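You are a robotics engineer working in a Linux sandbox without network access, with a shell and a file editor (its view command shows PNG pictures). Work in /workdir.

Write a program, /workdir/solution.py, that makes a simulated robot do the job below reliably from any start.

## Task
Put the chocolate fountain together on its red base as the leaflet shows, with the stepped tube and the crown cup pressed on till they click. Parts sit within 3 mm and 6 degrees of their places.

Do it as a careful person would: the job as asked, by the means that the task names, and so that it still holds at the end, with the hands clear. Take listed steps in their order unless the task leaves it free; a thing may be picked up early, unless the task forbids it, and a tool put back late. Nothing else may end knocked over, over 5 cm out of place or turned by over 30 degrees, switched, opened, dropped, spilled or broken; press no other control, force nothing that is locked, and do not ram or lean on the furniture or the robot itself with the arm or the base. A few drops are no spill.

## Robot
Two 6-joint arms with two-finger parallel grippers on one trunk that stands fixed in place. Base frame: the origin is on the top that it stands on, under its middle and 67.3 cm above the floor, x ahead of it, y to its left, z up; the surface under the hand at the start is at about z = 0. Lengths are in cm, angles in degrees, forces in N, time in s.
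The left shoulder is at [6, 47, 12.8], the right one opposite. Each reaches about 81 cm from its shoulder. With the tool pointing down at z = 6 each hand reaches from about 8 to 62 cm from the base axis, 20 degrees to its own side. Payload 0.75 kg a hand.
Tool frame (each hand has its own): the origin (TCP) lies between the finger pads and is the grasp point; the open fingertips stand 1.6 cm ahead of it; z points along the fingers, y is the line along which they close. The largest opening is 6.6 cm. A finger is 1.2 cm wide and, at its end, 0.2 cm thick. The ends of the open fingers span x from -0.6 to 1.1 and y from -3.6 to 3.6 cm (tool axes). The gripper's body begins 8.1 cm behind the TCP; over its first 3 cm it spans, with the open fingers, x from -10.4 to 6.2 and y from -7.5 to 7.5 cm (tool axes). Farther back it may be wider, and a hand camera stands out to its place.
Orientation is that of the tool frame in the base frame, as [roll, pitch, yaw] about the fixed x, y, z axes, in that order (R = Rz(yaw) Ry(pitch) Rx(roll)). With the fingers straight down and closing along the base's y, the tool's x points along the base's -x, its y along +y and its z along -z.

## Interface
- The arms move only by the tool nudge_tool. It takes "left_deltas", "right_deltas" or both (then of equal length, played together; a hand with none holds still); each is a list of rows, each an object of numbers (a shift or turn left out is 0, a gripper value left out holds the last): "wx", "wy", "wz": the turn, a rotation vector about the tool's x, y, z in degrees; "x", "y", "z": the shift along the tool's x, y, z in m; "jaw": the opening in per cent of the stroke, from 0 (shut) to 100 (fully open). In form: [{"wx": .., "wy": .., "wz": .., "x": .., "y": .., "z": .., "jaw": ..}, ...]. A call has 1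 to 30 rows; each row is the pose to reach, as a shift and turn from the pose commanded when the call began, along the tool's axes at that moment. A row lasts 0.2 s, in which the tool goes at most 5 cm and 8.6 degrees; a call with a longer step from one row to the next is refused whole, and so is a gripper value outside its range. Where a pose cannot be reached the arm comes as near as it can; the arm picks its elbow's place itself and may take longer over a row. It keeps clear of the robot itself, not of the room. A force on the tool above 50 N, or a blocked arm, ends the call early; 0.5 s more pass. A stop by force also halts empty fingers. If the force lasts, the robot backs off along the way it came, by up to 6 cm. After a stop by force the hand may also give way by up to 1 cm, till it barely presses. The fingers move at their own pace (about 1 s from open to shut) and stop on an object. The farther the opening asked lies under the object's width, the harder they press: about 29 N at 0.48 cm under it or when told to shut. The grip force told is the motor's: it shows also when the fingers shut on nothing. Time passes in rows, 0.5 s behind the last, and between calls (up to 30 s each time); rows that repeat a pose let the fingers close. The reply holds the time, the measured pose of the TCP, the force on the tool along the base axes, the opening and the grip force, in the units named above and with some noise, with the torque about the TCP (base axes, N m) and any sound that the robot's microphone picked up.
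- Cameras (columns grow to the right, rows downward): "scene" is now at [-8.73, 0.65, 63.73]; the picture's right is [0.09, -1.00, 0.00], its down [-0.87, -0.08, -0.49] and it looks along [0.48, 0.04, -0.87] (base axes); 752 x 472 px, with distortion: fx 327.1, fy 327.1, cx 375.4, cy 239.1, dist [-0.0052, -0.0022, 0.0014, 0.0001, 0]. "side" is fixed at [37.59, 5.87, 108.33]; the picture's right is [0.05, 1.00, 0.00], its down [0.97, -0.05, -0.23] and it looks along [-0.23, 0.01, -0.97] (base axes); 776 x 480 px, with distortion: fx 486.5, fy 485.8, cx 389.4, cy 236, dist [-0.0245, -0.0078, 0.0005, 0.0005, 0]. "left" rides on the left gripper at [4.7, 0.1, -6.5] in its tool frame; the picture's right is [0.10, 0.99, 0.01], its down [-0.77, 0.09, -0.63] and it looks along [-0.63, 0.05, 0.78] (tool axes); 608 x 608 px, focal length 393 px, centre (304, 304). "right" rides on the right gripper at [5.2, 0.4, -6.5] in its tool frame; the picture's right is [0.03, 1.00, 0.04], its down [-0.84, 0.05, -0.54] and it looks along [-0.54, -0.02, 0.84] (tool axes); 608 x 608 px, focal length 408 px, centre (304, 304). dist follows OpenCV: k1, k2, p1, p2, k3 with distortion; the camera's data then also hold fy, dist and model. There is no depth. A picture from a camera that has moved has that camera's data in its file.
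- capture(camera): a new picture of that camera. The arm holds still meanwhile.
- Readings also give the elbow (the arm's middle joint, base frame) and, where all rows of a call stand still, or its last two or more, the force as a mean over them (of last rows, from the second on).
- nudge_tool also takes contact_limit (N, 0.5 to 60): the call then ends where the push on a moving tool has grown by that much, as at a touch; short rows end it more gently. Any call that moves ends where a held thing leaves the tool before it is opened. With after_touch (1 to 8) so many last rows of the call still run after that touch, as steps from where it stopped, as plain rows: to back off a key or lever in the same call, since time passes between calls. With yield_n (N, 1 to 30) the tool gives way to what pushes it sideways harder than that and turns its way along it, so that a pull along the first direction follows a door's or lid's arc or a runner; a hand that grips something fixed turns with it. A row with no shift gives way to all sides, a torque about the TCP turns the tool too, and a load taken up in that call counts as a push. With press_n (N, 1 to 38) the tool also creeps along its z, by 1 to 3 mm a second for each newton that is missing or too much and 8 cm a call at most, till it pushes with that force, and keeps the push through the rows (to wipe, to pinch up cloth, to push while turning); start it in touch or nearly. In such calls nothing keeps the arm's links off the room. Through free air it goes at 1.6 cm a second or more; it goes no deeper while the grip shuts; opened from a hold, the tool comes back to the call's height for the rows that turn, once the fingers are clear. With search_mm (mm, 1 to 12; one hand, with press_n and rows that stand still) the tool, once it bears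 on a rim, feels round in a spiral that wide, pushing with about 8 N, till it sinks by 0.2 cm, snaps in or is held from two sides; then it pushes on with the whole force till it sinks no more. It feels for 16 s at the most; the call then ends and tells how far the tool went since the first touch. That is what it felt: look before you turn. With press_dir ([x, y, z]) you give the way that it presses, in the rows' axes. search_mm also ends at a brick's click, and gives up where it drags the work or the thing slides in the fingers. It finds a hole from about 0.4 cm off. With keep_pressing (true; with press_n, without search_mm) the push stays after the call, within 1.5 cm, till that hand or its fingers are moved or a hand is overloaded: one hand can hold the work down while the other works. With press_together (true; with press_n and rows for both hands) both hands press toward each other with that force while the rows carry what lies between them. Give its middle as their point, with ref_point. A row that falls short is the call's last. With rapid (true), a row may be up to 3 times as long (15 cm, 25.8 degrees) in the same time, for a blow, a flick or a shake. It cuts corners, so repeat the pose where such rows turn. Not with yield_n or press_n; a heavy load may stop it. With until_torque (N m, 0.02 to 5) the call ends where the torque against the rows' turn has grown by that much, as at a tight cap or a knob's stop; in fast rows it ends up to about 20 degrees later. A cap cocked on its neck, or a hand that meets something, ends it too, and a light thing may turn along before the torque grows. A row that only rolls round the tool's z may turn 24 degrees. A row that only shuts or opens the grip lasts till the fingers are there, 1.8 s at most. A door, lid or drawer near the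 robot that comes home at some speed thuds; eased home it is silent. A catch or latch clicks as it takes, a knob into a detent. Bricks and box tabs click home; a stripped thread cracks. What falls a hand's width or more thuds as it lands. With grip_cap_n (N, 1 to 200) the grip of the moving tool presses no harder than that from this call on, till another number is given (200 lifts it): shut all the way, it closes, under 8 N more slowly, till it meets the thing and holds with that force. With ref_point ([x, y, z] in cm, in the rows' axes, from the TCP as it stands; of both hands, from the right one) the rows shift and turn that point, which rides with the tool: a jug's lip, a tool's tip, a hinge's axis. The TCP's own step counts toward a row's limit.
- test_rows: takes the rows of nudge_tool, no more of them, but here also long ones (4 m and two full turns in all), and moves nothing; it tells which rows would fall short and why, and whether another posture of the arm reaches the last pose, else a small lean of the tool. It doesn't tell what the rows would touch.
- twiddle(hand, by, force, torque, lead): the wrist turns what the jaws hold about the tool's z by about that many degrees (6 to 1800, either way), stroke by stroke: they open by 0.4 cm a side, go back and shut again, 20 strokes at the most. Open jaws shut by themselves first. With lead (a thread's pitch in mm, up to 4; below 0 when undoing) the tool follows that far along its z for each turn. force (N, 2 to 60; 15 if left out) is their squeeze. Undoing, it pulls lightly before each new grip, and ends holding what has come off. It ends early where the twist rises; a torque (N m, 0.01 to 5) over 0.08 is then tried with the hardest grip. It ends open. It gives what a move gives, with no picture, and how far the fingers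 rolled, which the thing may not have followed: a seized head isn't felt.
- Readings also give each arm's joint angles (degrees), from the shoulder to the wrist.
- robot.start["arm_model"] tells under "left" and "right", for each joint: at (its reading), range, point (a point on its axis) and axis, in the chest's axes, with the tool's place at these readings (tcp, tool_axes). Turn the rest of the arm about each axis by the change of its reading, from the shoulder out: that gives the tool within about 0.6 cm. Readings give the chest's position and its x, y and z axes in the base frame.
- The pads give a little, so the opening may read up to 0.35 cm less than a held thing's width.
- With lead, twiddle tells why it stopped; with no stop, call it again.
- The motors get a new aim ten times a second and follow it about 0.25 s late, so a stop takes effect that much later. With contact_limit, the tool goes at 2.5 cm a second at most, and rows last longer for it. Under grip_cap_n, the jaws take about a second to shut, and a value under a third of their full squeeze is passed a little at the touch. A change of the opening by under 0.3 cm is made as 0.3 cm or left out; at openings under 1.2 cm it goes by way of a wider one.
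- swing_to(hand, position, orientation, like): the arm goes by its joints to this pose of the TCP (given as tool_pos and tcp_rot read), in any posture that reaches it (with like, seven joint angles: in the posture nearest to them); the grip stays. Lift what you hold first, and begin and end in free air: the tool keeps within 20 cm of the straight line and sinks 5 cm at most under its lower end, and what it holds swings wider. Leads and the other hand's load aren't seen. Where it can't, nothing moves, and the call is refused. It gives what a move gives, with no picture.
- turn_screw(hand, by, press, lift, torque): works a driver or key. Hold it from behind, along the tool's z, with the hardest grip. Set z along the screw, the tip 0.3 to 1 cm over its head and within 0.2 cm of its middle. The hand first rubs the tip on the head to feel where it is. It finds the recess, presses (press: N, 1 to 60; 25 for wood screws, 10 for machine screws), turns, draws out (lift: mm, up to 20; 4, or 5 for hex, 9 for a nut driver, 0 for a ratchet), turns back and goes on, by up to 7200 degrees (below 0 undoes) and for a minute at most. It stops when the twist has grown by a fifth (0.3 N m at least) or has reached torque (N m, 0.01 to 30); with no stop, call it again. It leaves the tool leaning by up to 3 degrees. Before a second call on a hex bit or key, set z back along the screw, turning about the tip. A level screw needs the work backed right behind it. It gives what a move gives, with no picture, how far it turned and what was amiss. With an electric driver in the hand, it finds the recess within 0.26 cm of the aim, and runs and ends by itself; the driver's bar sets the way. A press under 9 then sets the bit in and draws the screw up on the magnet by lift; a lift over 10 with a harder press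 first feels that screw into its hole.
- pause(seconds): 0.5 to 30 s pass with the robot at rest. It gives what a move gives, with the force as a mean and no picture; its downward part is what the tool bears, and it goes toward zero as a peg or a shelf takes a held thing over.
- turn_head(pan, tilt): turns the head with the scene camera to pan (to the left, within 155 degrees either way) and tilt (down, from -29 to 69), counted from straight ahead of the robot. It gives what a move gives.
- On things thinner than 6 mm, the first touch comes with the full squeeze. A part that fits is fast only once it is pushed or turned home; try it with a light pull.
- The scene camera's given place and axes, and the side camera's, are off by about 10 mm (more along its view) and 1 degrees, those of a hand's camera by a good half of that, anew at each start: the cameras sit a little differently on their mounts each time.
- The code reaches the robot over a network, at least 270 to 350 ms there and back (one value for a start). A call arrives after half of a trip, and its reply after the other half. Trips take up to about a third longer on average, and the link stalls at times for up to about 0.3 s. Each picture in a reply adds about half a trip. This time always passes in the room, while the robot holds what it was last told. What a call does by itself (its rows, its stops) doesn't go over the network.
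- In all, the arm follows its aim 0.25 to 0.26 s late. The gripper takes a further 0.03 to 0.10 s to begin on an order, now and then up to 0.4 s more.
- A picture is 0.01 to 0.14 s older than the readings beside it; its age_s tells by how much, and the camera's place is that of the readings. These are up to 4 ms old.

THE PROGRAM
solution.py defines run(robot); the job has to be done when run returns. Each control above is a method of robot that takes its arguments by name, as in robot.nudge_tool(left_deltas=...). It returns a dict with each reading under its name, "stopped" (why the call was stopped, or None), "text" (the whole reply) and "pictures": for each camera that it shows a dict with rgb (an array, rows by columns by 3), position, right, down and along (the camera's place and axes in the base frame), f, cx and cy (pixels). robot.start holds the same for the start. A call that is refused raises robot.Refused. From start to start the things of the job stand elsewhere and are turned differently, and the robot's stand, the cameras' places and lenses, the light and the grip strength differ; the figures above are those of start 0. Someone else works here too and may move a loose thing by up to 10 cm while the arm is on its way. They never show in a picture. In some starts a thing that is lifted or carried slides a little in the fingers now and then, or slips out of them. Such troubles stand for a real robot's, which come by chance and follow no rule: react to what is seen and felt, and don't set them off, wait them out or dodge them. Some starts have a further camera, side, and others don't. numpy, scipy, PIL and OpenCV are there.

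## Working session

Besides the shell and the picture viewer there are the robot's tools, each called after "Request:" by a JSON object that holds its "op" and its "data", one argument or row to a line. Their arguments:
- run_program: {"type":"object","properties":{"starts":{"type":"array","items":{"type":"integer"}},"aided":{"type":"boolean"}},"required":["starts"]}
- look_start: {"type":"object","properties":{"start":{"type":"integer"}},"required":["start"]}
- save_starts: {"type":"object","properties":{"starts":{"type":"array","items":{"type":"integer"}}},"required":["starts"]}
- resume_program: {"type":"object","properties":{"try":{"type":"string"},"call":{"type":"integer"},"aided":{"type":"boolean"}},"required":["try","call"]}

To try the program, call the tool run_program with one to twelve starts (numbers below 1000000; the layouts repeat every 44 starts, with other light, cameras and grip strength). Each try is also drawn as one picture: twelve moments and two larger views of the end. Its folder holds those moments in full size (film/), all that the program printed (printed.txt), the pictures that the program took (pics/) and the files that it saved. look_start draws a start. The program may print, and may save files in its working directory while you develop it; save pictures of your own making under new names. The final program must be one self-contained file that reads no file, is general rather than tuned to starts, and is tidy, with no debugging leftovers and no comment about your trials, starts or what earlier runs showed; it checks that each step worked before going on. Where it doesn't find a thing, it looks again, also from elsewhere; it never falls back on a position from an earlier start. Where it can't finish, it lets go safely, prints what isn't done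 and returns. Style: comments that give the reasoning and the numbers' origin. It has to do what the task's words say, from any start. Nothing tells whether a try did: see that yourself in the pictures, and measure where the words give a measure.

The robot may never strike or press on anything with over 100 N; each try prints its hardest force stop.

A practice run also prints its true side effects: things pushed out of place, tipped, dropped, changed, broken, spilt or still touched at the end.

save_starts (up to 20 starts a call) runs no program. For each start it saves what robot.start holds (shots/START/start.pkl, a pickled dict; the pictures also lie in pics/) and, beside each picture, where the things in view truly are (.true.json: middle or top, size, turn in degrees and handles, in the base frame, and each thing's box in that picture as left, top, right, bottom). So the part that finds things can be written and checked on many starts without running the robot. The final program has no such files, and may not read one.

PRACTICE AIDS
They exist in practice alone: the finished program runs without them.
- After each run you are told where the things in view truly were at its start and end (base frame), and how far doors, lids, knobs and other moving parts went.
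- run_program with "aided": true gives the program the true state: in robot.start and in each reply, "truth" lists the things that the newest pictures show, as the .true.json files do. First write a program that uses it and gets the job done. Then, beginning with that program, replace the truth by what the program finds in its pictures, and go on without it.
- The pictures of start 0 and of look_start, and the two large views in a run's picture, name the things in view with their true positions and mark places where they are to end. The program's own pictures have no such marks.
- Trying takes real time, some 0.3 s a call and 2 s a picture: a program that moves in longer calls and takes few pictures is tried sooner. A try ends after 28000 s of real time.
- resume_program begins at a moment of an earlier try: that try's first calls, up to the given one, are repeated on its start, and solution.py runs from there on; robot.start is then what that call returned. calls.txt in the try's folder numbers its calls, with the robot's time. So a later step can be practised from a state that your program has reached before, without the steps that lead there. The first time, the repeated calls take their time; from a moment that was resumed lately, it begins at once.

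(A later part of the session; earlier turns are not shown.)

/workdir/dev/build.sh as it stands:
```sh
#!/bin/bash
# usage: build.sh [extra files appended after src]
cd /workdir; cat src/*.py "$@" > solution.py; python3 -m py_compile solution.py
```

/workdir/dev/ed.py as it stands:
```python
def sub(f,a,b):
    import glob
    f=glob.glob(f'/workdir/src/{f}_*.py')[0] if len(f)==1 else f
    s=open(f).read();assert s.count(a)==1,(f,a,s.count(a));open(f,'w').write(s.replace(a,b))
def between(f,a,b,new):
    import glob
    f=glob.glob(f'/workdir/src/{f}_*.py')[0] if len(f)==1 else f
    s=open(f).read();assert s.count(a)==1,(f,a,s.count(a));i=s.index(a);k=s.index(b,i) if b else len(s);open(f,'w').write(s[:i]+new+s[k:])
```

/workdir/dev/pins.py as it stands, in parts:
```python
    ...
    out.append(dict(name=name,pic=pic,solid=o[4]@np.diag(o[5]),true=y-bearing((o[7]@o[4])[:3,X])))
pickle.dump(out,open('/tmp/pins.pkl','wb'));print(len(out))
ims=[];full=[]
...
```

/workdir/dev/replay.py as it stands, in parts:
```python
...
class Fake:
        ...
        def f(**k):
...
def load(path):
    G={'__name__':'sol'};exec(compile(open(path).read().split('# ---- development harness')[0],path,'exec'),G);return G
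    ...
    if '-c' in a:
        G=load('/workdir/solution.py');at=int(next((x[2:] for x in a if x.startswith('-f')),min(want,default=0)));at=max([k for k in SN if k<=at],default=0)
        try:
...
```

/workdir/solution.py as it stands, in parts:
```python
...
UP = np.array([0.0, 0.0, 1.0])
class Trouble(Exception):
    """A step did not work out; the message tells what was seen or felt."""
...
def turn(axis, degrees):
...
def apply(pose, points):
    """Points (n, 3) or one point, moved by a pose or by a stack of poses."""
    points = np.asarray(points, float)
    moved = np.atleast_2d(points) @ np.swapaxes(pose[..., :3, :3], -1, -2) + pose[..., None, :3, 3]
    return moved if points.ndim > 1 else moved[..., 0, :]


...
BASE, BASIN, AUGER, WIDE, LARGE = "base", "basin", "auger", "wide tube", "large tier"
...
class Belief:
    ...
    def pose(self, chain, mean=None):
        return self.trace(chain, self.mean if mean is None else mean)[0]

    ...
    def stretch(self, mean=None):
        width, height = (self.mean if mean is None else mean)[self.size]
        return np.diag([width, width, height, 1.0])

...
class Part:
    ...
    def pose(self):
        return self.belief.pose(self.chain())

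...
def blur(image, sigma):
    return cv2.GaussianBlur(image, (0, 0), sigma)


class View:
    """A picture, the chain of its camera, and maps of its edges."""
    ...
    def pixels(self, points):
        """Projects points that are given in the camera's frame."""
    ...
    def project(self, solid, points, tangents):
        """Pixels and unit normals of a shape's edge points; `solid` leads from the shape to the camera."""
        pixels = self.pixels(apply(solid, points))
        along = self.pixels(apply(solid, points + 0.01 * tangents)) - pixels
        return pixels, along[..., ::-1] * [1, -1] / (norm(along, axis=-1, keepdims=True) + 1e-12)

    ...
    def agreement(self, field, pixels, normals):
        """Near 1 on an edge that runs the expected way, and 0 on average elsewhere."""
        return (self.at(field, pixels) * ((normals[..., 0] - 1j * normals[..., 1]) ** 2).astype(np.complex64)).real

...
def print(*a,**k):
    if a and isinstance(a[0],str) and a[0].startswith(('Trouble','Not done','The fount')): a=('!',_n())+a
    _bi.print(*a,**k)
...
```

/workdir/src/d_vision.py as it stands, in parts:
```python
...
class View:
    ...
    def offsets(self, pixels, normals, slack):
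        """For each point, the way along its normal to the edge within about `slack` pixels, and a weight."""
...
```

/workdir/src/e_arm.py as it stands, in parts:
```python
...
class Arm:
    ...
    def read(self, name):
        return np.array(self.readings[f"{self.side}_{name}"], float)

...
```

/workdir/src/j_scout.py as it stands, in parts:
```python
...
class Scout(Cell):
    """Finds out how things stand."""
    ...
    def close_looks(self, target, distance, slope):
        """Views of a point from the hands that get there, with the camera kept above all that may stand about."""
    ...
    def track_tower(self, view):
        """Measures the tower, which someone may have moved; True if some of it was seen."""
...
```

View /workdir/v/m.png

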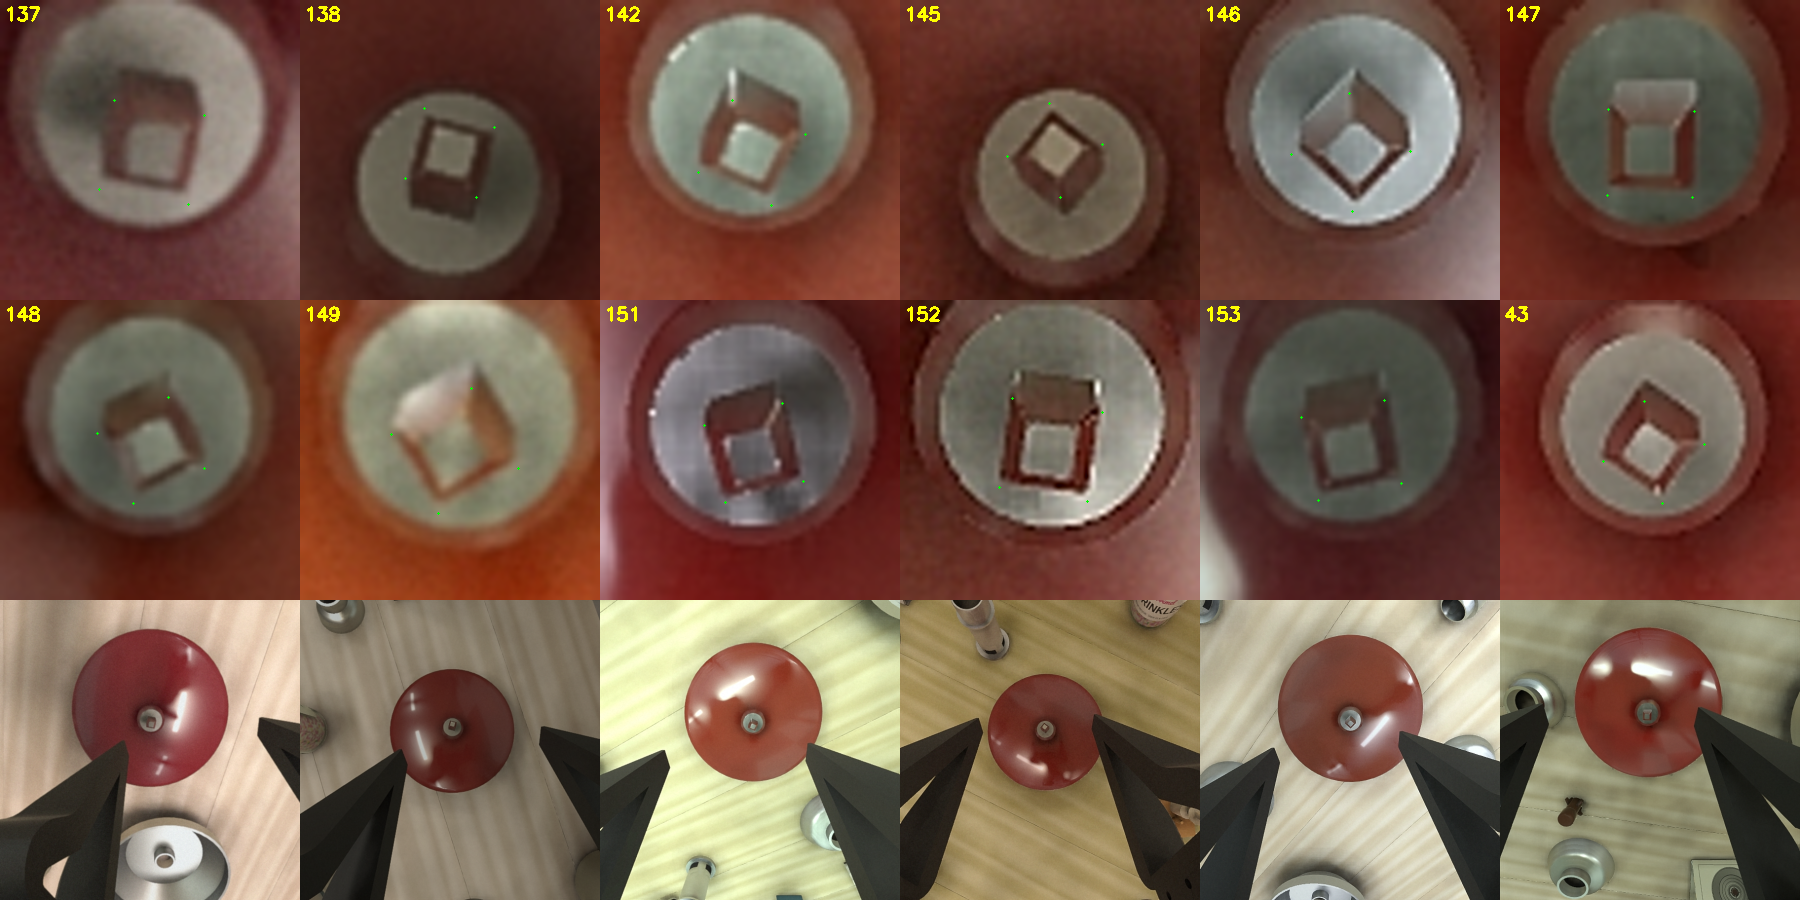

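```bash
cd /workdir/dev && cat > pins2.py <<'E'
import pickle,numpy as np
from replay import *
G=load('/workdir/solution.py');globals().update({k:v for k,v in G.items() if k[0]!='_' and k not in('print',)})
E=pickle.load(open('/tmp/pins.pkl','rb'))
for e in E: e['v']=View(e['pic'],None)
def squares(v,S,sq):
    sides=turn(Z,np.arange(0.,360,90))
    pts=np.vstack(apply(sides,np.vstack([np.linspace([r,-.8*r,z],[r,.8*r,z],6) for r,z in sq])))
    h=np.arange(90.);px,n=v.project(S@turn(Z,h),pts,np.repeat(sides[:,:3,Y],6*len(sq),0))
    nud=np.mgrid[-3:3.1:.5,-3:3.1:.5].reshape(2,-1).T[:,None,None]
    m=v.agreement(v.field,px+nud,n).mean(-1).max(0)
    return np.degrees(np.angle(m@np.exp(4j*np.radians(h))))/4
def harm(v,S,rad,sig,p):
    g=np.moveaxis(np.mgrid[-.7:.71:.02,-.7:.71:.02,10:11],0,-1)[:,:,0]
    patch=blur(cv2.remap(v.rgb,v.pixels(apply(S,g)).astype(np.float32),None,cv2.INTER_LANCZOS4).sum(2),sig)
    dx,dy=np.gradient(patch);s=dx+1j*dy
    return np.degrees(np.angle((abs(s)**p*np.exp(4j*np.angle(s)))[norm(g[...,:2],axis=-1)<rad].sum()))/4
def rep(n,f,*a):
    r=np.array([(f(e['v'],e['solid'],*a)-e['true']+45)%90-45 for e in E]);print(n,a,'mean %.1f sd %.1f max %.1f'%(r.mean(),r.std(),abs(r).max()))
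for sq in ([(.35,10.1)],[(.33,9.85)],[(.2,10.1)],[(.2,10.1),(.33,9.85)]): rep('sq',squares,sq)
for rad in (.28,.35,.45,.6):
    for sig in (.8,1.6):
        for p in (1,2,3): rep('h',harm,rad,sig,p)
E
python3 pins2.py
```

```text
sq ([(0.35, 10.1)],) mean 0.4 sd 2.6 max 5.5
sq ([(0.33, 9.85)],) mean -0.1 sd 2.4 max 7.5
sq ([(0.2, 10.1)],) mean 0.7 sd 2.3 max 8.6
sq ([(0.2, 10.1), (0.33, 9.85)],) mean 0.5 sd 1.7 max 7.2
h (0.28, 0.8, 1) mean 0.3 sd 2.0 max 6.7
h (0.28, 0.8, 2) mean 0.1 sd 2.2 max 6.7
h (0.28, 0.8, 3) mean -0.0 sd 2.6 max 9.1
h (0.28, 1.6, 1) mean 0.3 sd 2.4 max 9.1
h (0.28, 1.6, 2) mean 0.2 sd 2.3 max 7.3
h (0.28, 1.6, 3) mean 0.2 sd 2.3 max 7.4
h (0.35, 0.8, 1) mean -0.1 sd 2.3 max 7.5
h (0.35, 0.8, 2) mean -0.3 sd 2.8 max 10.9
h (0.35, 0.8, 3) mean -0.5 sd 3.5 max 14.5
h (0.35, 1.6, 1) mean -0.1 sd 2.1 max 7.9
h (0.35, 1.6, 2) mean -0.2 sd 2.4 max 8.0
h (0.35, 1.6, 3) mean -0.3 sd 2.8 max 10.0
h (0.45, 0.8, 1) mean -0.0 sd 2.0 max 4.5
h (0.45, 0.8, 2) mean -0.1 sd 2.4 max 9.0
h (0.45, 0.8, 3) mean -0.4 sd 3.4 max 16.3
h (0.45, 1.6, 1) mean -0.1 sd 2.2 max 8.2
h (0.45, 1.6, 2) mean -0.3 sd 2.7 max 9.6
h (0.45, 1.6, 3) mean -0.5 sd 3.5 max 15.1
h (0.6, 0.8, 1) mean 0.3 sd 2.8 max 7.7
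h (0.6, 0.8, 2) mean 0.2 sd 2.9 max 8.2
h (0.6, 0.8, 3) mean 0.0 sd 3.8 max 15.6
h (0.6, 1.6, 1) mean 0.1 sd 2.6 max 7.2
h (0.6, 1.6, 2) mean 0.0 sd 2.8 max 8.7
h (0.6, 1.6, 3) mean -0.1 sd 3.5 max 14.3
```

```bash
cd /workdir/dev && cat > pins3.py <<'E'
exec(open('pins2.py').read().split('for sq in (')[0])
def templ(v,S,sq,mode):
    sides=turn(Z,np.arange(0.,360,90));h=np.arange(90.)
    gray=np.log(v.rgb[...,1:].sum(2)+30)
    nud=np.mgrid[-3:3.1:.25,-3:3.1:.25].reshape(2,-1).T[:,None,None];m=0
    for r,z,w in sq:
        pts=np.vstack(apply(sides,np.linspace([r,-.85*r,z],[r,.85*r,z],8)))
        px=v.pixels(apply(S@turn(Z,h),pts))+nud
        m=m+w*ndimage.map_coordinates(gray,px[...,::-1].T,order=1).T.mean(-1)
    if mode==0: return h[m.max(0).argmax()]
    m=m.max(0) if mode==1 else m[m.max(1).argmax()]
    return np.degrees(np.angle(m@np.exp(4j*np.radians(h))))/4
def fit(v,S,sq,span,slack):
    h=squares(v,S,sq);sides=turn(Z,np.arange(0.,360,90))
    t=np.linspace(-span,span,8);off=np.zeros((4*len(sq),1))
    base=np.vstack(apply(sides,np.vstack([np.c_[np.full(8,r),r*t,np.full(8,z)] for r,z in sq])));tan=np.repeat(sides[:,:3,Y],8*len(sq),0)
    px,n=v.project(S@turn(Z,h),base,tan);nud=np.mgrid[-3:3.1:.5,-3:3.1:.5].reshape(2,-1).T[:,None]
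    nd=nud[v.agreement(v.field,px+nud,n).mean(-1).argmax()]
    for it in range(5):
        px,n=v.project(S@turn(Z,h),base,tan);o,w=v.offsets(px+nd+n*np.repeat(off,8,0),n,slack)
        a=((v.pixels(apply(S@turn(Z,h+1),base))-px)*n).sum(1).reshape(-1,8);o=o.reshape(-1,8);w=w.reshape(-1,8)+1e-6
        mo=(o*w).sum(1,keepdims=True)/w.sum(1,keepdims=True);off+=mo*.7;a-=(a*w).sum(1,keepdims=True)/w.sum(1,keepdims=True)
        h+=(w*a*(o-mo)).sum()/(w*a*a).sum()
    return h
for mode in (0,1,2):
    rep('t',templ,[(.16,10.1,1),(.26,10,-2),(.38,9.85,1)],mode)
    rep('t',templ,[(.17,10.1,1),(.23,10.1,-1),(.30,9.85,-1),(.36,9.85,1)],mode)
    rep('t',templ,[(.16,10.1,1),(.25,10.1,-1)],mode)
for sq in ([(.2,10.1),(.33,9.85)],[(.19,10.1),(.32,9.8)],[(.2,10.1),(.32,9.7)],[(.2,10.1),(.33,9.8),(.33,8.4)]):
    rep('sq',squares,sq)
    for span in (.6,.8): rep('f',fit,sq,span,.7)
E
python3 pins3.py
```

```text
t ([(0.16, 10.1, 1), (0.26, 10, -2), (0.38, 9.85, 1)], 0) mean 0.4 sd 1.2 max 3.0
t ([(0.17, 10.1, 1), (0.23, 10.1, -1), (0.3, 9.85, -1), (0.36, 9.85, 1)], 0) mean 0.2 sd 1.3 max 4.0
t ([(0.16, 10.1, 1), (0.25, 10.1, -1)], 0) mean 0.2 sd 1.7 max 5.0
t ([(0.16, 10.1, 1), (0.26, 10, -2), (0.38, 9.85, 1)], 1) mean 0.4 sd 1.3 max 2.5
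t ([(0.17, 10.1, 1), (0.23, 10.1, -1), (0.3, 9.85, -1), (0.36, 9.85, 1)], 1) mean 0.3 sd 1.3 max 2.7
t ([(0.16, 10.1, 1), (0.25, 10.1, -1)], 1) mean 0.4 sd 1.2 max 3.3
t ([(0.16, 10.1, 1), (0.26, 10, -2), (0.38, 9.85, 1)], 2) mean 0.2 sd 1.3 max 2.6
t ([(0.17, 10.1, 1), (0.23, 10.1, -1), (0.3, 9.85, -1), (0.36, 9.85, 1)], 2) mean 0.2 sd 1.2 max 2.6
t ([(0.16, 10.1, 1), (0.25, 10.1, -1)], 2) mean 0.2 sd 1.2 max 3.3
sq ([(0.2, 10.1), (0.33, 9.85)],) mean 0.5 sd 1.7 max 7.2
f ([(0.2, 10.1), (0.33, 9.85)], 0.6, 0.7) mean 0.5 sd 1.1 max 2.8
f ([(0.2, 10.1), (0.33, 9.85)], 0.8, 0.7) mean 0.2 sd 1.5 max 5.2
sq ([(0.19, 10.1), (0.32, 9.8)],) mean 0.5 sd 1.7 max 6.5
f ([(0.19, 10.1), (0.32, 9.8)], 0.6, 0.7) mean 0.4 sd 1.2 max 3.1
f ([(0.19, 10.1), (0.32, 9.8)], 0.8, 0.7) mean 0.4 sd 1.3 max 3.2
sq ([(0.2, 10.1), (0.32, 9.7)],) mean 0.5 sd 1.7 max 7.1
f ([(0.2, 10.1), (0.32, 9.7)], 0.6, 0.7) mean 0.5 sd 1.5 max 5.4
f ([(0.2, 10.1), (0.32, 9.7)], 0.8, 0.7) mean 0.4 sd 1.5 max 3.3
sq ([(0.2, 10.1), (0.33, 9.8), (0.33, 8.4)],) mean 0.2 sd 1.4 max 5.2
f ([(0.2, 10.1), (0.33, 9.8), (0.33, 8.4)], 0.6, 0.7) mean 0.1 sd 1.5 max 4.7
f ([(0.2, 10.1), (0.33, 9.8), (0.33, 8.4)], 0.8, 0.7) mean -0.0 sd 1.4 max 3.6
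```

```bash
cd /workdir/dev && grep -c "def pin_heading" ../src/j_scout.py && python3 - <<'E'
from ed import *
between('j','def pin_heading(view, base):','class Scout(Cell):','''def pin_match(view, base, headings):
    """How well the base's square pin matches a view from above at each heading. Its top and the hub under it are
    bright, while the chamfer between them mirrors the red base, which is dark in green and blue."""
    solids = inv(base.belief.pose(view.chain)) @ base.pose @ base.belief.stretch() @ turn(Z, headings)
    brightness, match = np.log(view.rgb[..., 1:].sum(2) + 30), 0
    nudges = np.mgrid[-3:3.1:0.25, -3:3.1:0.25].reshape(2, -1).T[:, None, None]
    for half, height, weight in ((0.16, 10.1, 1), (0.26, 10.0, -2), (0.38, 9.85, 1)):
        side = np.linspace([half, -0.85 * half, height], [half, 0.85 * half, height], 8)
        pixels = view.pixels(apply(solids, np.vstack(apply(turn(Z, [0, 90, 180, 270]), side)))) + nudges
        match = match + weight * ndimage.map_coordinates(brightness, pixels.T[::-1], order=1).mean(0)
    return match.max(1)


''')
between('j','''        base = self.parts[BASE]
        for view in self.close_looks(''',None,'''        base, headings = self.parts[BASE], np.arange(90.0)
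        looks = self.close_looks(apply(base.pose, base.height * UP), 16, 80)
        matches = [pin_match(view, base, headings) for view in looks if self.fit(view, base).good]
        if not matches:
            raise Trouble("neither camera gets the base's pin in sight")
        base.tail = base.tail @ turn(Z, np.degrees(np.angle(sum(matches) @ np.exp(4j * np.radians(headings)))) / 4)
''')
E
cd .. && dev/build.sh dev/log.py dev/harness.py && cd dev && python3 - <<'E'
import pickle,numpy as np,types
from replay import *
G=load('/workdir/solution.py');h=np.arange(90.);r=[]
for e in pickle.load(open('/tmp/pins.pkl','rb')):
    b=types.SimpleNamespace(pose=e['solid'],belief=types.SimpleNamespace(pose=lambda c:np.eye(4),stretch=lambda:np.eye(4)))
    r.append((np.degrees(np.angle(G['pin_match'](G['View'](e['pic'],None),b,h)@np.exp(4j*np.radians(h))))/4-e['true']+45)%90-45)
print(np.round(r,1))
E
sed -n '/def close_looks/,/def track_tower/p' ../src/j_scout.py
```

```text
1
[-2.4  0.5 -1.3 -1.2  0.6 -1.3  1.7  1.7 -0.7  0.8 -1.7 -0.6 -0.1  0.5  0.1  1.8  1.6  0.2  0.8  0.2  0.5  1.8 -0.5  0.1  0.9 -1.3 -1.8 -0.   1.6  0.6  0.5  0.4  2.1  2.5  2.2  1.8 -1.3  2.5]
    def close_looks(self, target, distance, slope):
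        """Views of a point from the hands that get there, with the camera kept above all that may stand about."""
        for arm in sorted(self.arms.values(), key=lambda arm: norm(SHOULDER[arm.side] - target)):
            if self.aim_camera(arm, self.room(arm), target, distance, slope, lambda places: places[:, Z] > 23):
                view = self.look(arm.side)
                self.measure(view, *self.known())
                self.park(arm)
                yield view

    def track_tower(self, view):
```

```bash
cd /workdir/dev && python3 - <<'E'
from ed import *
sub('j','if self.fit(view, base).good]','if self.track_tower(view)]')
E
cd .. && dev/build.sh dev/log.py dev/harness.py
```

```text
(no output)
```

Request:
{"op": "run_program", "data": {
  "starts": [154,155,156,158,159,161,162,163,164,165,166,168],
  "aided": false
}}

```text
start 154: the program did not end by itself; ended at 201 s after 62 calls; force stops 0; side effects: none; picture: runs/024_start154/film.png
truly, at the start (base frame, cm): fountain base middle [26.5, 0.1, 3.9], turned -82.0 degrees; steel basin middle [-5.6, 27.2, 1.4], turned 148.0 degrees; auger middle [22.8, -31.5, 9.0], turned -1.0 degrees; wide tower tube middle [7.7, 9.0, 3.4], turned -7.0 degrees; large tier middle [24.8, 18.5, 1.0], turned -106.0 degrees; middle tier middle [-9.8, -16.0, 0.9], turned 48.0 degrees; small tier middle [24.6, -18.1, 0.8], turned -88.0 degrees; auger guide middle [21.5, 40.7, 1.2], turned 111.0 degrees; stepped tower tube middle [39.2, -13.3, 1.1], turned 88.0 degrees; crown cup middle [20.2, 33.0, 0.6], turned -111.0 degrees; can of lime seltzer middle [36.4, -40.3, 5.2], turned 109.0 degrees; drying peg middle [21.5, -32.0, 0.7], turned -104.0 degrees; leaflet middle [45.3, 31.5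, 12.4], turned -93.0 degrees
truly, at the end (base frame, cm): fountain base middle [26.5, 0.1, 3.9], turned -82.0 degrees; steel basin middle [-5.6, 27.2, 1.4], turned 148.0 degrees; auger middle [22.8, -31.5, 9.0], turned -1.0 degrees; wide tower tube middle [7.7, 9.0, 3.4], turned -7.0 degrees; large tier middle [24.8, 18.5, 1.0], turned -106.0 degrees; middle tier middle [-9.8, -16.0, 0.9], turned 48.0 degrees; small tier middle [24.6, -18.1, 0.8], turned -88.0 degrees; auger guide middle [21.5, 40.7, 1.2], turned 111.0 degrees; stepped tower tube middle [39.2, -13.3, 1.1], turned 88.0 degrees; crown cup middle [20.2, 33.0, 0.6], turned -111.0 degrees; can of lime seltzer middle [36.4, -40.3, 5.2], turned 109.0 degrees; leaflet middle [45.3, 31.5, 12.4], turned -93.0 degrees; drying peg middle [21.5, -32.0, 0.7], turned -104.0 degrees

start 155: the program ran to its end; ended at 986 s after 630 calls; force stops 0; side effects: none; picture: runs/024_start155/film.png
truly, at the start (base frame, cm): fountain base middle [37.0, -5.5, 4.1], turned -100.0 degrees; steel basin middle [18.5, 28.4, 1.7], turned 95.0 degrees; auger middle [32.3, -42.8, 9.3], turned -11.0 degrees; wide tower tube middle [24.7, 6.6, 3.7], turned -18.0 degrees; large tier middle [37.2, 10.9, 1.3], turned -76.0 degrees; middle tier middle [44.4, -27.5, 1.2], turned 174.0 degrees; small tier middle [18.0, -1.2, 1.0], turned -159.0 degrees; auger guide middle [50.8, 22.2, 1.5], turned 70.0 degrees; stepped tower tube middle [58.1, -9.7, 1.3], turned 113.0 degrees; crown cup middle [49.3, 12.5, 0.8], turned -150.0 degrees; bottle of water middle [27.9, -23.9, 9.0], turned -81.0 degrees; drying peg middle [33.5, -44.1, 0.9], turned -133.0 degrees; leaflet middle [66.7, 16.8, 11.9],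 turned -93.0 degrees
truly, at the end (base frame, cm): fountain base middle [37.0, -5.5, 4.1], turned -100.0 degrees; steel basin middle [36.9, -5.4, 7.8], turned 15.0 degrees; auger middle [36.9, -5.5, 15.6], turned 83.0 degrees; wide tower tube middle [36.9, -5.4, 10.1], turned -35.0 degrees; large tier middle [36.9, -5.4, 12.0], turned -57.0 degrees; middle tier middle [36.9, -5.4, 16.1], turned 174.0 degrees; small tier middle [36.9, -5.4, 19.7], turned -120.0 degrees; auger guide middle [36.9, -5.5, 24.0], turned -10.0 degrees; stepped tower tube middle [36.9, -5.4, 18.0], turned -36.0 degrees; crown cup middle [36.9, -5.4, 23.0], turned 149.0 degrees; bottle of water middle [27.9, -23.9, 9.0], turned -81.0 degrees; drying peg middle [33.5, -44.1, 0.9], turned -133.0 degrees
! 630 The fountain is put together.
real 1279 cpu 104

start 156: the program ran to its end; ended at 1202 s after 696 calls; force stops 0; side effects: none; picture: runs/024_start156/film.png
truly, at the start (base frame, cm): fountain base middle [46.4, -3.8, 4.6], turned 78.0 degrees; steel basin middle [5.7, 23.5, 2.0], turned 74.0 degrees; auger middle [44.4, -31.7, 10.1], turned 134.0 degrees; wide tower tube middle [24.7, 1.6, 4.2], turned -38.0 degrees; large tier middle [38.2, 9.9, 1.6], turned -70.0 degrees; middle tier middle [14.1, -22.9, 1.4], turned -159.0 degrees; small tier middle [30.2, 23.7, 1.3], turned 151.0 degrees; auger guide middle [14.2, 33.8, 1.8], turned -103.0 degrees; stepped tower tube middle [27.8, -10.2, 1.4], turned -173.0 degrees; crown cup middle [37.1, -22.6, 1.1], turned -125.0 degrees; drying peg middle [43.9, -32.9, 1.2], turned -106.0 degrees; leaflet middle [52.9, 32.2, 12.8], turned -87.0 degrees; jar of sprinkles middle [31.9, 37.9, 4.6], turned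 -79.0 degrees; box of waffle mix middle [56.8, -41.6, 9.0], turned -100.0 degrees
truly, at the end (base frame, cm): fountain base middle [46.4, -3.8, 4.6], turned 78.0 degrees; steel basin middle [46.5, -3.9, 8.5], turned 5.0 degrees; auger middle [46.4, -3.8, 16.8], turned 168.0 degrees; wide tower tube middle [46.4, -3.9, 11.0], turned -88.0 degrees; large tier middle [46.4, -3.9, 13.0], turned -85.0 degrees; middle tier middle [46.4, -3.9, 17.2], turned 106.0 degrees; small tier middle [46.4, -3.9, 21.0], turned 47.0 degrees; auger guide middle [46.4, -3.9, 25.7], turned 174.0 degrees; stepped tower tube middle [46.4, -3.9, 19.3], turned -104.0 degrees; crown cup middle [46.4, -3.9, 24.5], turned -38.0 degrees; jar of sprinkles middle [31.9, 37.9, 4.6], turned -79.0 degrees; box of waffle mix middle [56.8, -41.6, 9.0], turned -100.0 degrees; leaflet middle [52.9, 32.2, 12.8], turned -87.0 degrees
! 584 Trouble: neither arm gets at the auger guide.
! 696 The fountain is put together.
real 1374 cpu 103

start 158: the program ran to its end; ended at 1085 s after 612 calls; force stops 0; side effects: none; picture: runs/024_start158/film.png
truly, at the start (base frame, cm): fountain base middle [34.0, 6.6, 4.5], turned -114.0 degrees; steel basin middle [21.4, 26.8, 2.0], turned -118.0 degrees; auger middle [35.1, -28.1, 9.9], turned 67.0 degrees; wide tower tube middle [33.1, -8.2, 4.1], turned 0.0 degrees; large tier middle [43.7, 23.3, 1.6], turned -130.0 degrees; middle tier middle [12.1, -29.5, 1.5], turned -173.0 degrees; small tier middle [51.8, -12.3, 1.3], turned -14.0 degrees; auger guide middle [38.9, 41.3, 1.8], turned 40.0 degrees; stepped tower tube middle [15.2, 4.5, 1.5], turned -161.0 degrees; crown cup middle [46.9, 41.4, 1.1], turned 2.0 degrees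; drying peg middle [37.5, -28.8, 1.2], turned -152.0 degrees; pint of strawberry ice cream middle [55.0, -31.0, 4.4], turned -171.0 degrees; cream can middle [39.8, -46.6, 5.8], turned 158.0 degrees; leaflet middle [67.3, 29.8, 12.3], turned -99.0 degrees
truly, at the end (base frame, cm): fountain base middle [34.0, 6.6, 4.5], turned -114.0 degrees; steel basin middle [34.0, 6.6, 8.3], turned -113.0 degrees; auger middle [33.9, 6.7, 16.4], turned 157.0 degrees; wide tower tube middle [34.0, 6.7, 10.7], turned 15.0 degrees; large tier middle [34.1, 6.7, 12.7], turned -135.0 degrees; middle tier middle [34.0, 6.7, 16.9], turned 114.0 degrees; small tier middle [34.1, 6.7, 20.6], turned 40.0 degrees; auger guide middle [34.0, 6.7, 25.1], turned -57.0 degrees; stepped tower tube middle [34.0, 6.7, 18.8], turned -65.0 degrees; crown cup middle [34.0, 6.7, 24.0], turned -107.0 degrees; cream can middle [39.8, -46.6, 5.8], turned 158.0 degrees; drying peg middle [37.5, -28.8, 1.2], turned -152.0 degrees
! 612 The fountain is put together.
real 1340 cpu 110

start 159: the program ran to its end; ended at 1235 s after 683 calls; force stops 0; side effects: none; picture: runs/024_start159/film.png
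truly, at the start (base frame, cm): fountain base middle [46.5, -5.6, 4.0], turned 157.0 degrees; steel basin middle [32.7, 21.7, 1.5], turned 21.0 degrees; auger middle [32.4, -38.8, 9.1], turned 127.0 degrees; wide tower tube middle [26.1, 2.8, 3.6], turned -163.0 degrees; large tier middle [14.1, 21.6, 1.1], turned -87.0 degrees; middle tier middle [34.5, -25.7, 1.0], turned 94.0 degrees; small tier middle [3.6, -13.8, 0.9], turned 0.0 degrees; auger guide middle [32.9, 32.7, 1.3], turned 124.0 degrees; stepped tower tube middle [24.3, -7.6, 1.1], turned 75.0 degrees; crown cup middle [42.8, 38.8, 0.7], turned 121.0 degrees; drying peg middle [32.7, -37.4, 0.8], turned -61.0 degrees; leaflet middle [56.0, 32.1, 12.5], turned -94.0 degrees
truly, at the end (base frame, cm): fountain base middle [46.5, -5.6, 4.0], turned 157.0 degrees; steel basin middle [46.5, -5.6, 7.6], turned -106.0 degrees; auger middle [46.5, -5.6, 15.4], turned 161.0 degrees; wide tower tube middle [46.5, -5.5, 9.9], turned 159.0 degrees; large tier middle [46.5, -5.5, 11.8], turned -108.0 degrees; middle tier middle [46.5, -5.5, 15.9], turned 155.0 degrees; small tier middle [46.5, -5.5, 19.4], turned -101.0 degrees; auger guide middle [46.5, -5.5, 23.8], turned 1.0 degrees; stepped tower tube middle [46.5, -5.5, 17.8], turned 144.0 degrees; crown cup middle [46.5, -5.5, 22.7], turned 92.0 degrees; drying peg middle [32.7, -37.4, 0.8], turned -61.0 degrees
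! 323 Trouble: the stepped tube has left the fingers.
! 683 The fountain is put together.
real 1447 cpu 128

start 161: the program ran to its end; ended at 1337 s after 725 calls; force stops 0; side effects: none; picture: runs/024_start161/film.png
truly, at the start (base frame, cm): fountain base middle [39.8, 9.7, 4.4], turned 118.0 degrees; steel basin middle [17.8, 28.0, 2.0], turned -92.0 degrees; auger middle [51.6, -20.2, 9.5], turned -168.0 degrees; wide tower tube middle [49.8, -5.7, 4.0], turned 135.0 degrees; large tier middle [46.2, 27.8, 1.6], turned -66.0 degrees; middle tier middle [33.2, -9.1, 1.5], turned 64.0 degrees; small tier middle [18.2, -4.6, 1.4], turned 20.0 degrees; auger guide middle [27.5, 41.0, 1.8], turned 61.0 degrees; stepped tower tube middle [18.6, 9.3, 1.7], turned -175.0 degrees; crown cup middle [38.8, 42.9, 1.2], turned 96.0 degrees; drying peg middle [53.0, -22.1, 1.3], turned -103.0 degrees; pint of strawberry ice cream middle [36.2, -37.2, 4.5], turned 97.0 degrees; bottle of water middle [53.0, -36.6, 9.4], turned 132.0 degrees; box of waffle mix middle [70.8, -17.0, 9.4], turned -95.0 degrees; leaflet middle [61.6, 33.9, 12.1], turned -83.0 degrees
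truly, at the end (base frame, cm): fountain base middle [39.8, 9.7, 4.4], turned 118.0 degrees; steel basin middle [39.8, 9.7, 8.0], turned -96.0 degrees; auger middle [39.8, 9.7, 15.7], turned -60.0 degrees; wide tower tube middle [39.8, 9.6, 10.3], turned 170.0 degrees; large tier middle [39.8, 9.7, 12.2], turned -89.0 degrees; middle tier middle [39.8, 9.6, 16.2], turned 91.0 degrees; small tier middle [39.8, 9.7, 19.7], turned 67.0 degrees; auger guide middle [39.8, 9.7, 24.0], turned -22.0 degrees; stepped tower tube middle [39.8, 9.6, 18.1], turned 98.0 degrees; crown cup middle [39.8, 9.6, 22.9], turned -28.0 degrees; pint of strawberry ice cream middle [36.2, -37.2, 4.5], turned 97.0 degrees; bottle of water middle [53.0, -36.6, 9.4], turned 132.0 degrees
! 212 Trouble: the wide tube is not where it was.
! 725 The fountain is put together.
real 1532 cpu 141

start 162: the program ran to its end; ended at 1059 s after 609 calls; force stops 0; side effects: none; picture: runs/024_start162/film.png
truly, at the start (base frame, cm): fountain base middle [19.3, 3.7, 4.2], turned -89.0 degrees; steel basin middle [24.3, 25.3, 1.8], turned -94.0 degrees; auger middle [34.7, -37.0, 9.3], turned -13.0 degrees; wide tower tube middle [9.9, -10.7, 3.8], turned 121.0 degrees; large tier middle [40.1, 15.5, 1.4], turned -82.0 degrees; middle tier middle [21.4, -17.8, 1.3], turned 150.0 degrees; small tier middle [4.5, -20.0, 1.1], turned -163.0 degrees; auger guide middle [30.0, -5.7, 1.6], turned 146.0 degrees; stepped tower tube middle [39.1, -9.6, 1.5], turned 44.0 degrees; crown cup middle [41.5, 32.3, 1.0], turned -8.0 degrees; box of waffle mix middle [49.8, -23.1, 9.4], turned 143.0 degrees; drying peg middle [35.4, -35.7, 1.1], turned -83.0 degrees; leaflet middle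 [59.3, 22.7, 13.3], turned -100.0 degrees
truly, at the end (base frame, cm): fountain base middle [19.3, 3.7, 4.2], turned -89.0 degrees; steel basin middle [19.2, 3.6, 7.8], turned -103.0 degrees; auger middle [19.2, 3.6, 15.6], turned 93.0 degrees; wide tower tube middle [19.2, 3.7, 10.2], turned 92.0 degrees; large tier middle [19.2, 3.6, 12.0], turned -121.0 degrees; middle tier middle [19.3, 3.7, 16.1], turned -165.0 degrees; small tier middle [19.2, 3.7, 19.6], turned 127.0 degrees; auger guide middle [19.2, 3.6, 23.9], turned 156.0 degrees; stepped tower tube middle [19.2, 3.7, 17.9], turned -49.0 degrees; crown cup middle [19.2, 3.7, 22.8], turned -92.0 degrees; drying peg middle [35.4, -35.7, 1.1], turned -83.0 degrees; box of waffle mix middle [49.8, -23.1, 9.4], turned 143.0 degrees
! 609 The fountain is put together.
real 1323 cpu 112

start 163: the program ran to its end; ended at 1022 s after 635 calls; force stops 0; side effects: none; picture: runs/024_start163/film.png
truly, at the start (base frame, cm): fountain base middle [25.7, -7.8, 4.1], turned -61.0 degrees; steel basin middle [23.7, 14.7, 1.5], turned 95.0 degrees; auger middle [38.5, -28.2, 9.8], turned -140.0 degrees; wide tower tube middle [44.2, -6.8, 3.7], turned 58.0 degrees; large tier middle [43.2, 6.5, 1.1], turned -99.0 degrees; middle tier middle [56.9, -13.0, 0.9], turned 149.0 degrees; small tier middle [50.9, 28.7, 0.8], turned -100.0 degrees; auger guide middle [43.1, 27.3, 1.3], turned -13.0 degrees; stepped tower tube middle [26.6, -45.5, 1.0], turned -3.0 degrees; crown cup middle [34.9, -36.8, 0.6], turned 0.0 degrees; cream can middle [22.4, -27.5, 5.0], turned -147.0 degrees; drying peg middle [39.3, -26.4, 0.7], turned -85.0 degrees; leaflet middle [65.7, 17.7, 12.0],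 turned -101.0 degrees
truly, at the end (base frame, cm): fountain base middle [25.7, -7.8, 4.1], turned -61.0 degrees; steel basin middle [25.7, -7.8, 8.1], turned 85.0 degrees; auger middle [25.7, -7.8, 16.6], turned -149.0 degrees; wide tower tube middle [25.7, -7.7, 10.6], turned 68.0 degrees; large tier middle [25.7, -7.8, 12.7], turned -108.0 degrees; middle tier middle [25.7, -7.7, 17.1], turned -161.0 degrees; small tier middle [25.7, -7.7, 20.9], turned -119.0 degrees; auger guide middle [25.8, -7.7, 25.7], turned -122.0 degrees; stepped tower tube middle [25.7, -7.7, 19.1], turned -59.0 degrees; crown cup middle [25.7, -7.7, 24.5], turned 0.0 degrees; cream can middle [22.4, -27.5, 5.0], turned -147.0 degrees
! 635 The fountain is put together.
real 1313 cpu 110

start 164: the program ran to its end; ended at 1107 s after 623 calls; force stops 0; side effects: none; picture: runs/024_start164/film.png
truly, at the start (base frame, cm): fountain base middle [27.7, 4.1, 3.8], turned -69.0 degrees; steel basin middle [-5.9, 22.6, 1.2], turned 177.0 degrees; auger middle [43.2, -14.3, 9.1], turned 121.0 degrees; wide tower tube middle [37.0, -26.2, 3.3], turned 18.0 degrees; large tier middle [43.4, 15.4, 0.9], turned -148.0 degrees; middle tier middle [44.7, -6.6, 0.7], turned -155.0 degrees; small tier middle [32.8, -8.0, 0.6], turned -97.0 degrees; auger guide middle [25.9, 28.1, 1.0], turned 172.0 degrees; stepped tower tube middle [4.0, -14.3, 0.9], turned -33.0 degrees; crown cup middle [13.4, 33.8, 0.4], turned -178.0 degrees; drying peg middle [43.2, -16.6, 0.5], turned -48.0 degrees; leaflet middle [29.5, 51.5, 12.5], turned -59.0 degrees
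truly, at the end (base frame, cm): fountain base middle [27.7, 4.1, 3.8], turned -69.0 degrees; steel basin middle [27.7, 4.0, 7.5], turned -143.0 degrees; auger middle [27.7, 4.1, 15.5], turned 115.0 degrees; wide tower tube middle [27.7, 3.9, 9.9], turned 72.0 degrees; large tier middle [27.6, 3.9, 11.8], turned -176.0 degrees; middle tier middle [27.7, 3.9, 16.0], turned 174.0 degrees; small tier middle [27.7, 3.9, 19.6], turned -103.0 degrees; auger guide middle [27.7, 4.0, 24.1], turned 105.0 degrees; stepped tower tube middle [27.7, 3.9, 17.9], turned -153.0 degrees; crown cup middle [27.7, 3.9, 23.0], turned 81.0 degrees; leaflet middle [29.5, 51.5, 12.5], turned -59.0 degrees
! 623 The fountain is put together.
real 1345 cpu 110

start 165: the program ran to its end; ended at 1145 s after 735 calls; force stops 0; side effects: none; picture: runs/024_start165/film.png
truly, at the start (base frame, cm): fountain base middle [40.9, 0.3, 4.1], turned 12.0 degrees; steel basin middle [25.7, 19.9, 1.6], turned -180.0 degrees; auger middle [37.2, -33.2, 9.1], turned -140.0 degrees; wide tower tube middle [31.5, -23.2, 3.7], turned -171.0 degrees; large tier middle [10.2, 11.8, 1.3], turned 118.0 degrees; middle tier middle [20.6, -32.3, 1.2], turned -170.0 degrees; small tier middle [32.3, 36.3, 1.0], turned -149.0 degrees; auger guide middle [11.8, 30.8, 1.5], turned -101.0 degrees; stepped tower tube middle [45.9, -23.0, 1.3], turned 79.0 degrees; crown cup middle [22.7, -8.3, 0.8], turned 179.0 degrees; drying peg middle [37.2, -31.9, 0.9], turned -63.0 degrees; leaflet middle [52.2, 35.3, 12.9], turned -75.0 degrees; box of waffle mix middle [66.4, -23.3, 8.9], turned -56.0 degrees
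truly, at the end (base frame, cm): fountain base middle [40.9, 0.3, 4.1], turned 12.0 degrees; steel basin middle [41.0, 0.4, 7.6], turned 176.0 degrees; auger middle [40.9, 0.4, 15.3], turned -75.0 degrees; wide tower tube middle [41.0, 0.4, 9.9], turned -110.0 degrees; large tier middle [41.0, 0.4, 11.7], turned 69.0 degrees; middle tier middle [41.0, 0.4, 15.7], turned -99.0 degrees; small tier middle [41.0, 0.4, 19.1], turned 111.0 degrees; auger guide middle [41.1, 0.4, 23.5], turned -1.0 degrees; stepped tower tube middle [41.0, 0.4, 17.6], turned -69.0 degrees; crown cup middle [41.0, 0.4, 22.4], turned 160.0 degrees; paperback middle [36.6, -55.8, 7.1], turned -35.0 degrees; leaflet middle [52.2, 35.3, 12.9], turned -75.0 degrees; drying peg middle [37.2, -31.9, 0.9], turned -63.0 degrees
! 735 The fountain is put together.
real 1434 cpu 110

start 166: the program ran to its end; ended at 1546 s after 793 calls; force stops 0; side effects: none; picture: runs/024_start166/film.png
truly, at the start (base frame, cm): fountain base middle [47.8, -0.2, 4.4], turned -39.0 degrees; steel basin middle [0.3, 21.8, 1.9], turned -108.0 degrees; auger middle [52.6, -16.3, 9.7], turned -94.0 degrees; wide tower tube middle [39.4, -17.4, 4.0], turned -100.0 degrees; large tier middle [25.2, 17.9, 1.5], turned -47.0 degrees; middle tier middle [19.6, -4.1, 1.4], turned -120.0 degrees; small tier middle [14.4, -23.3, 1.2], turned -164.0 degrees; auger guide middle [18.6, 29.2, 1.7], turned -116.0 degrees; stepped tower tube middle [24.0, -18.0, 1.6], turned -170.0 degrees; crown cup middle [32.0, 33.3, 1.1], turned -175.0 degrees; cream can middle [38.4, -35.4, 5.9], turned 134.0 degrees; box of waffle mix middle [59.3, -36.4, 9.5], turned 103.0 degrees; drying peg middle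 [52.7, -17.8, 1.2], turned -75.0 degrees; leaflet middle [46.5, 39.9, 12.1], turned -77.0 degrees
truly, at the end (base frame, cm): fountain base middle [47.8, -0.2, 4.4], turned -39.0 degrees; steel basin middle [47.8, -0.2, 8.1], turned -152.0 degrees; auger middle [47.8, -0.2, 16.1], turned -39.0 degrees; wide tower tube middle [47.8, -0.2, 10.5], turned -46.0 degrees; large tier middle [47.7, -0.2, 12.5], turned -76.0 degrees; middle tier middle [47.8, -0.2, 16.6], turned -60.0 degrees; small tier middle [47.8, -0.2, 20.3], turned 81.0 degrees; auger guide middle [47.8, -0.2, 24.7], turned 156.0 degrees; stepped tower tube middle [47.8, -0.2, 18.5], turned -112.0 degrees; crown cup middle [47.8, -0.2, 23.6], turned 107.0 degrees; leaflet middle [46.5, 39.9, 12.1], turned -77.0 degrees; cream can middle [38.4, -35.4, 5.9], turned 134.0 degrees; box of waffle mix middle [59.3, -36.4, 9.5], turned 103.0 degrees
! 81 Trouble: the basin has left the fingers.
! 154 Trouble: the basin has left the fingers.
! 793 The fountain is put together.
real 1759 cpu 231

start 168: the program ran to its end; ended at 998 s after 579 calls; force stops 0; side effects: none; picture: runs/024_start168/film.png
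truly, at the start (base frame, cm): fountain base middle [28.6, -2.9, 3.9], turned 95.0 degrees; steel basin middle [17.5, 19.4, 1.4], turned -89.0 degrees; auger middle [51.4, -31.7, 9.0], turned 113.0 degrees; wide tower tube middle [37.9, -13.7, 3.5], turned -151.0 degrees; large tier middle [32.7, 23.4, 1.1], turned -80.0 degrees; middle tier middle [36.4, -39.0, 0.9], turned 92.0 degrees; small tier middle [56.5, -7.3, 0.8], turned 137.0 degrees; auger guide middle [44.1, -7.8, 1.2], turned 56.0 degrees; stepped tower tube middle [26.7, -16.5, 1.2], turned -24.0 degrees; crown cup middle [43.5, 32.8, 0.6], turned 153.0 degrees; drying peg middle [53.0, -31.1, 0.7], turned -111.0 degrees; leaflet middle [64.1, 27.6, 11.7], turned -85.0 degrees; box of waffle mix middle [68.6, -24.9, 9.0], turned -30.0 degrees; jar of sprinkles middle [69.4, -41.7, 4.4], turned -73.0 degrees
truly, at the end (base frame, cm): fountain base middle [28.6, -2.9, 3.9], turned 95.0 degrees; steel basin middle [28.7, -2.8, 7.5], turned -93.0 degrees; auger middle [28.6, -2.9, 15.3], turned -174.0 degrees; wide tower tube middle [28.7, -2.8, 9.8], turned -157.0 degrees; large tier middle [28.7, -2.7, 11.7], turned -134.0 degrees; middle tier middle [28.6, -2.8, 15.8], turned 167.0 degrees; small tier middle [28.7, -2.7, 19.3], turned 144.0 degrees; auger guide middle [28.6, -2.8, 23.7], turned 49.0 degrees; stepped tower tube middle [28.7, -2.8, 17.7], turned -96.0 degrees; crown cup middle [28.7, -2.8, 22.6], turned 29.0 degrees
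! 579 The fountain is put together.
real 1271 cpu 108
```

```bash
cd /workdir && ls -la runs/024_start154 runs/024_start154/pics | head -50; cat runs/024_start154/printed.txt | tail; tail -4 runs/024_start154/calls.txt | cut -c1-200; cat runs/024_start154/log.txt | cut -c1-200 | tail -20; for s in 155 156 158 159 161 162 163 164 165 166 168; do echo -n "$s: "; grep -E "^pin" runs/024_start$s/log.txt; done; free -m; dmesg 2>/dev/null | tail -3
```

```text
runs/024_start154:
total 1692
drwxr-xr-x  4 agent agent    4096 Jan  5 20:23 .
drwxr-xr-x 92 agent agent    4096 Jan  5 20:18 ..
-rw-r--r--  1 agent agent    1239 Jan  1  1970 calls.txt
drwxr-xr-x  2 agent agent    4096 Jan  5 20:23 film
-rw-r--r--  1 agent agent 1609358 Jan  1  1970 film.png
-rw-r--r--  1 agent agent       0 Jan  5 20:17 log.txt
drwxr-xr-x  2 agent agent    4096 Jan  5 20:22 pics
-rw-r--r--  1 agent agent       0 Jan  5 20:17 printed.txt
-rw-r--r--  1 agent agent  101224 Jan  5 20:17 solution.py

runs/024_start154/pics:
total 13584
drwxr-xr-x 2 agent agent   4096 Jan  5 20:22 .
drwxr-xr-x 4 agent agent   4096 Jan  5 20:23 ..
-rw-r--r-- 1 agent agent    194 Jan  1  1970 000_left.json
-rw-r--r-- 1 agent agent 423318 Jan  1  1970 000_left.png
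-rw-r--r-- 1 agent agent    196 Jan  1  1970 000_right.json
-rw-r--r-- 1 agent agent 521172 Jan  1  1970 000_right.png
-rw-r--r-- 1 agent agent    268 Jan  1  1970 000_scene.json
-rw-r--r-- 1 agent agent 520687 Jan  1  1970 000_scene.png
-rw-r--r-- 1 agent agent    273 Jan  1  1970 000_side.json
-rw-r--r-- 1 agent agent 651851 Jan  1  1970 000_side.png
-rw-r--r-- 1 agent agent    194 Jan  1  1970 007_left.json
-rw-r--r-- 1 agent agent 435026 Jan  1  1970 007_left.png
-rw-r--r-- 1 agent agent    196 Jan  1  1970 008_right.json
-rw-r--r-- 1 agent agent 521113 Jan  1  1970 008_right.png
-rw-r--r-- 1 agent agent    198 Jan  1  1970 013_left.json
-rw-r--r-- 1 agent agent 416635 Jan  1  1970 013_left.png
-rw-r--r-- 1 agent agent    198 Jan  1  1970 015_left.json
-rw-r--r-- 1 agent agent 446826 Jan  1  1970 015_left.png
-rw-r--r-- 1 agent agent    197 Jan  1  1970 018_left.json
-rw-r--r-- 1 agent agent 467979 Jan  1  1970 018_left.png
-rw-r--r-- 1 agent agent    195 Jan  1  1970 020_left.json
-rw-r--r-- 1 agent agent 452619 Jan  1  1970 020_left.png
-rw-r--r-- 1 agent agent    197 Jan  1  1970 023_left.json
-rw-r--r-- 1 agent agent 478873 Jan  1  1970 023_left.png
-rw-r--r-- 1 agent agent    197 Jan  1  1970 025_left.json
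-rw-r--r-- 1 agent agent 439270 Jan  1  1970 025_left.png
-rw-r--r-- 1 agent agent    199 Jan  1  1970 028_left.json
-rw-r--r-- 1 agent agent 439056 Jan  1  1970 028_left.png
-rw-r--r-- 1 agent agent    198 Jan  1  1970 035_right.json
-rw-r--r-- 1 agent agent 540293 Jan  1  1970 035_right.png
-rw-r--r-- 1 agent agent    198 Jan  1  1970 037_right.json
-rw-r--r-- 1 agent agent 566076 Jan  1  1970 037_right.png
-rw-r--r-- 1 agent agent    195 Jan  1  1970 040_right.json
-rw-r--r-- 1 agent agent 567602 Jan  1  1970 040_right.png
-rw-r--r-- 1 agent agent    194 Jan  1  1970 042_right.json
-rw-r--r-- 1 agent agent 580515 Jan  1  1970 042_right.png
59 191.4 s nudge_tool
60 191.7 s capture
61 198.9 s nudge_tool
62 200.9 s nudge_tool
155: pin 80
156: pin 78
158: pin 64
159: pin 68
161: pin 26
162: pin 0
163: pin 30
164: pin 22
165: pin 12
166: pin 51
168: pin 6
               total        used        free      shared  buff/cache   available
Mem:            3983         365        3321          13         539        3617
Swap:              0           0           0
```

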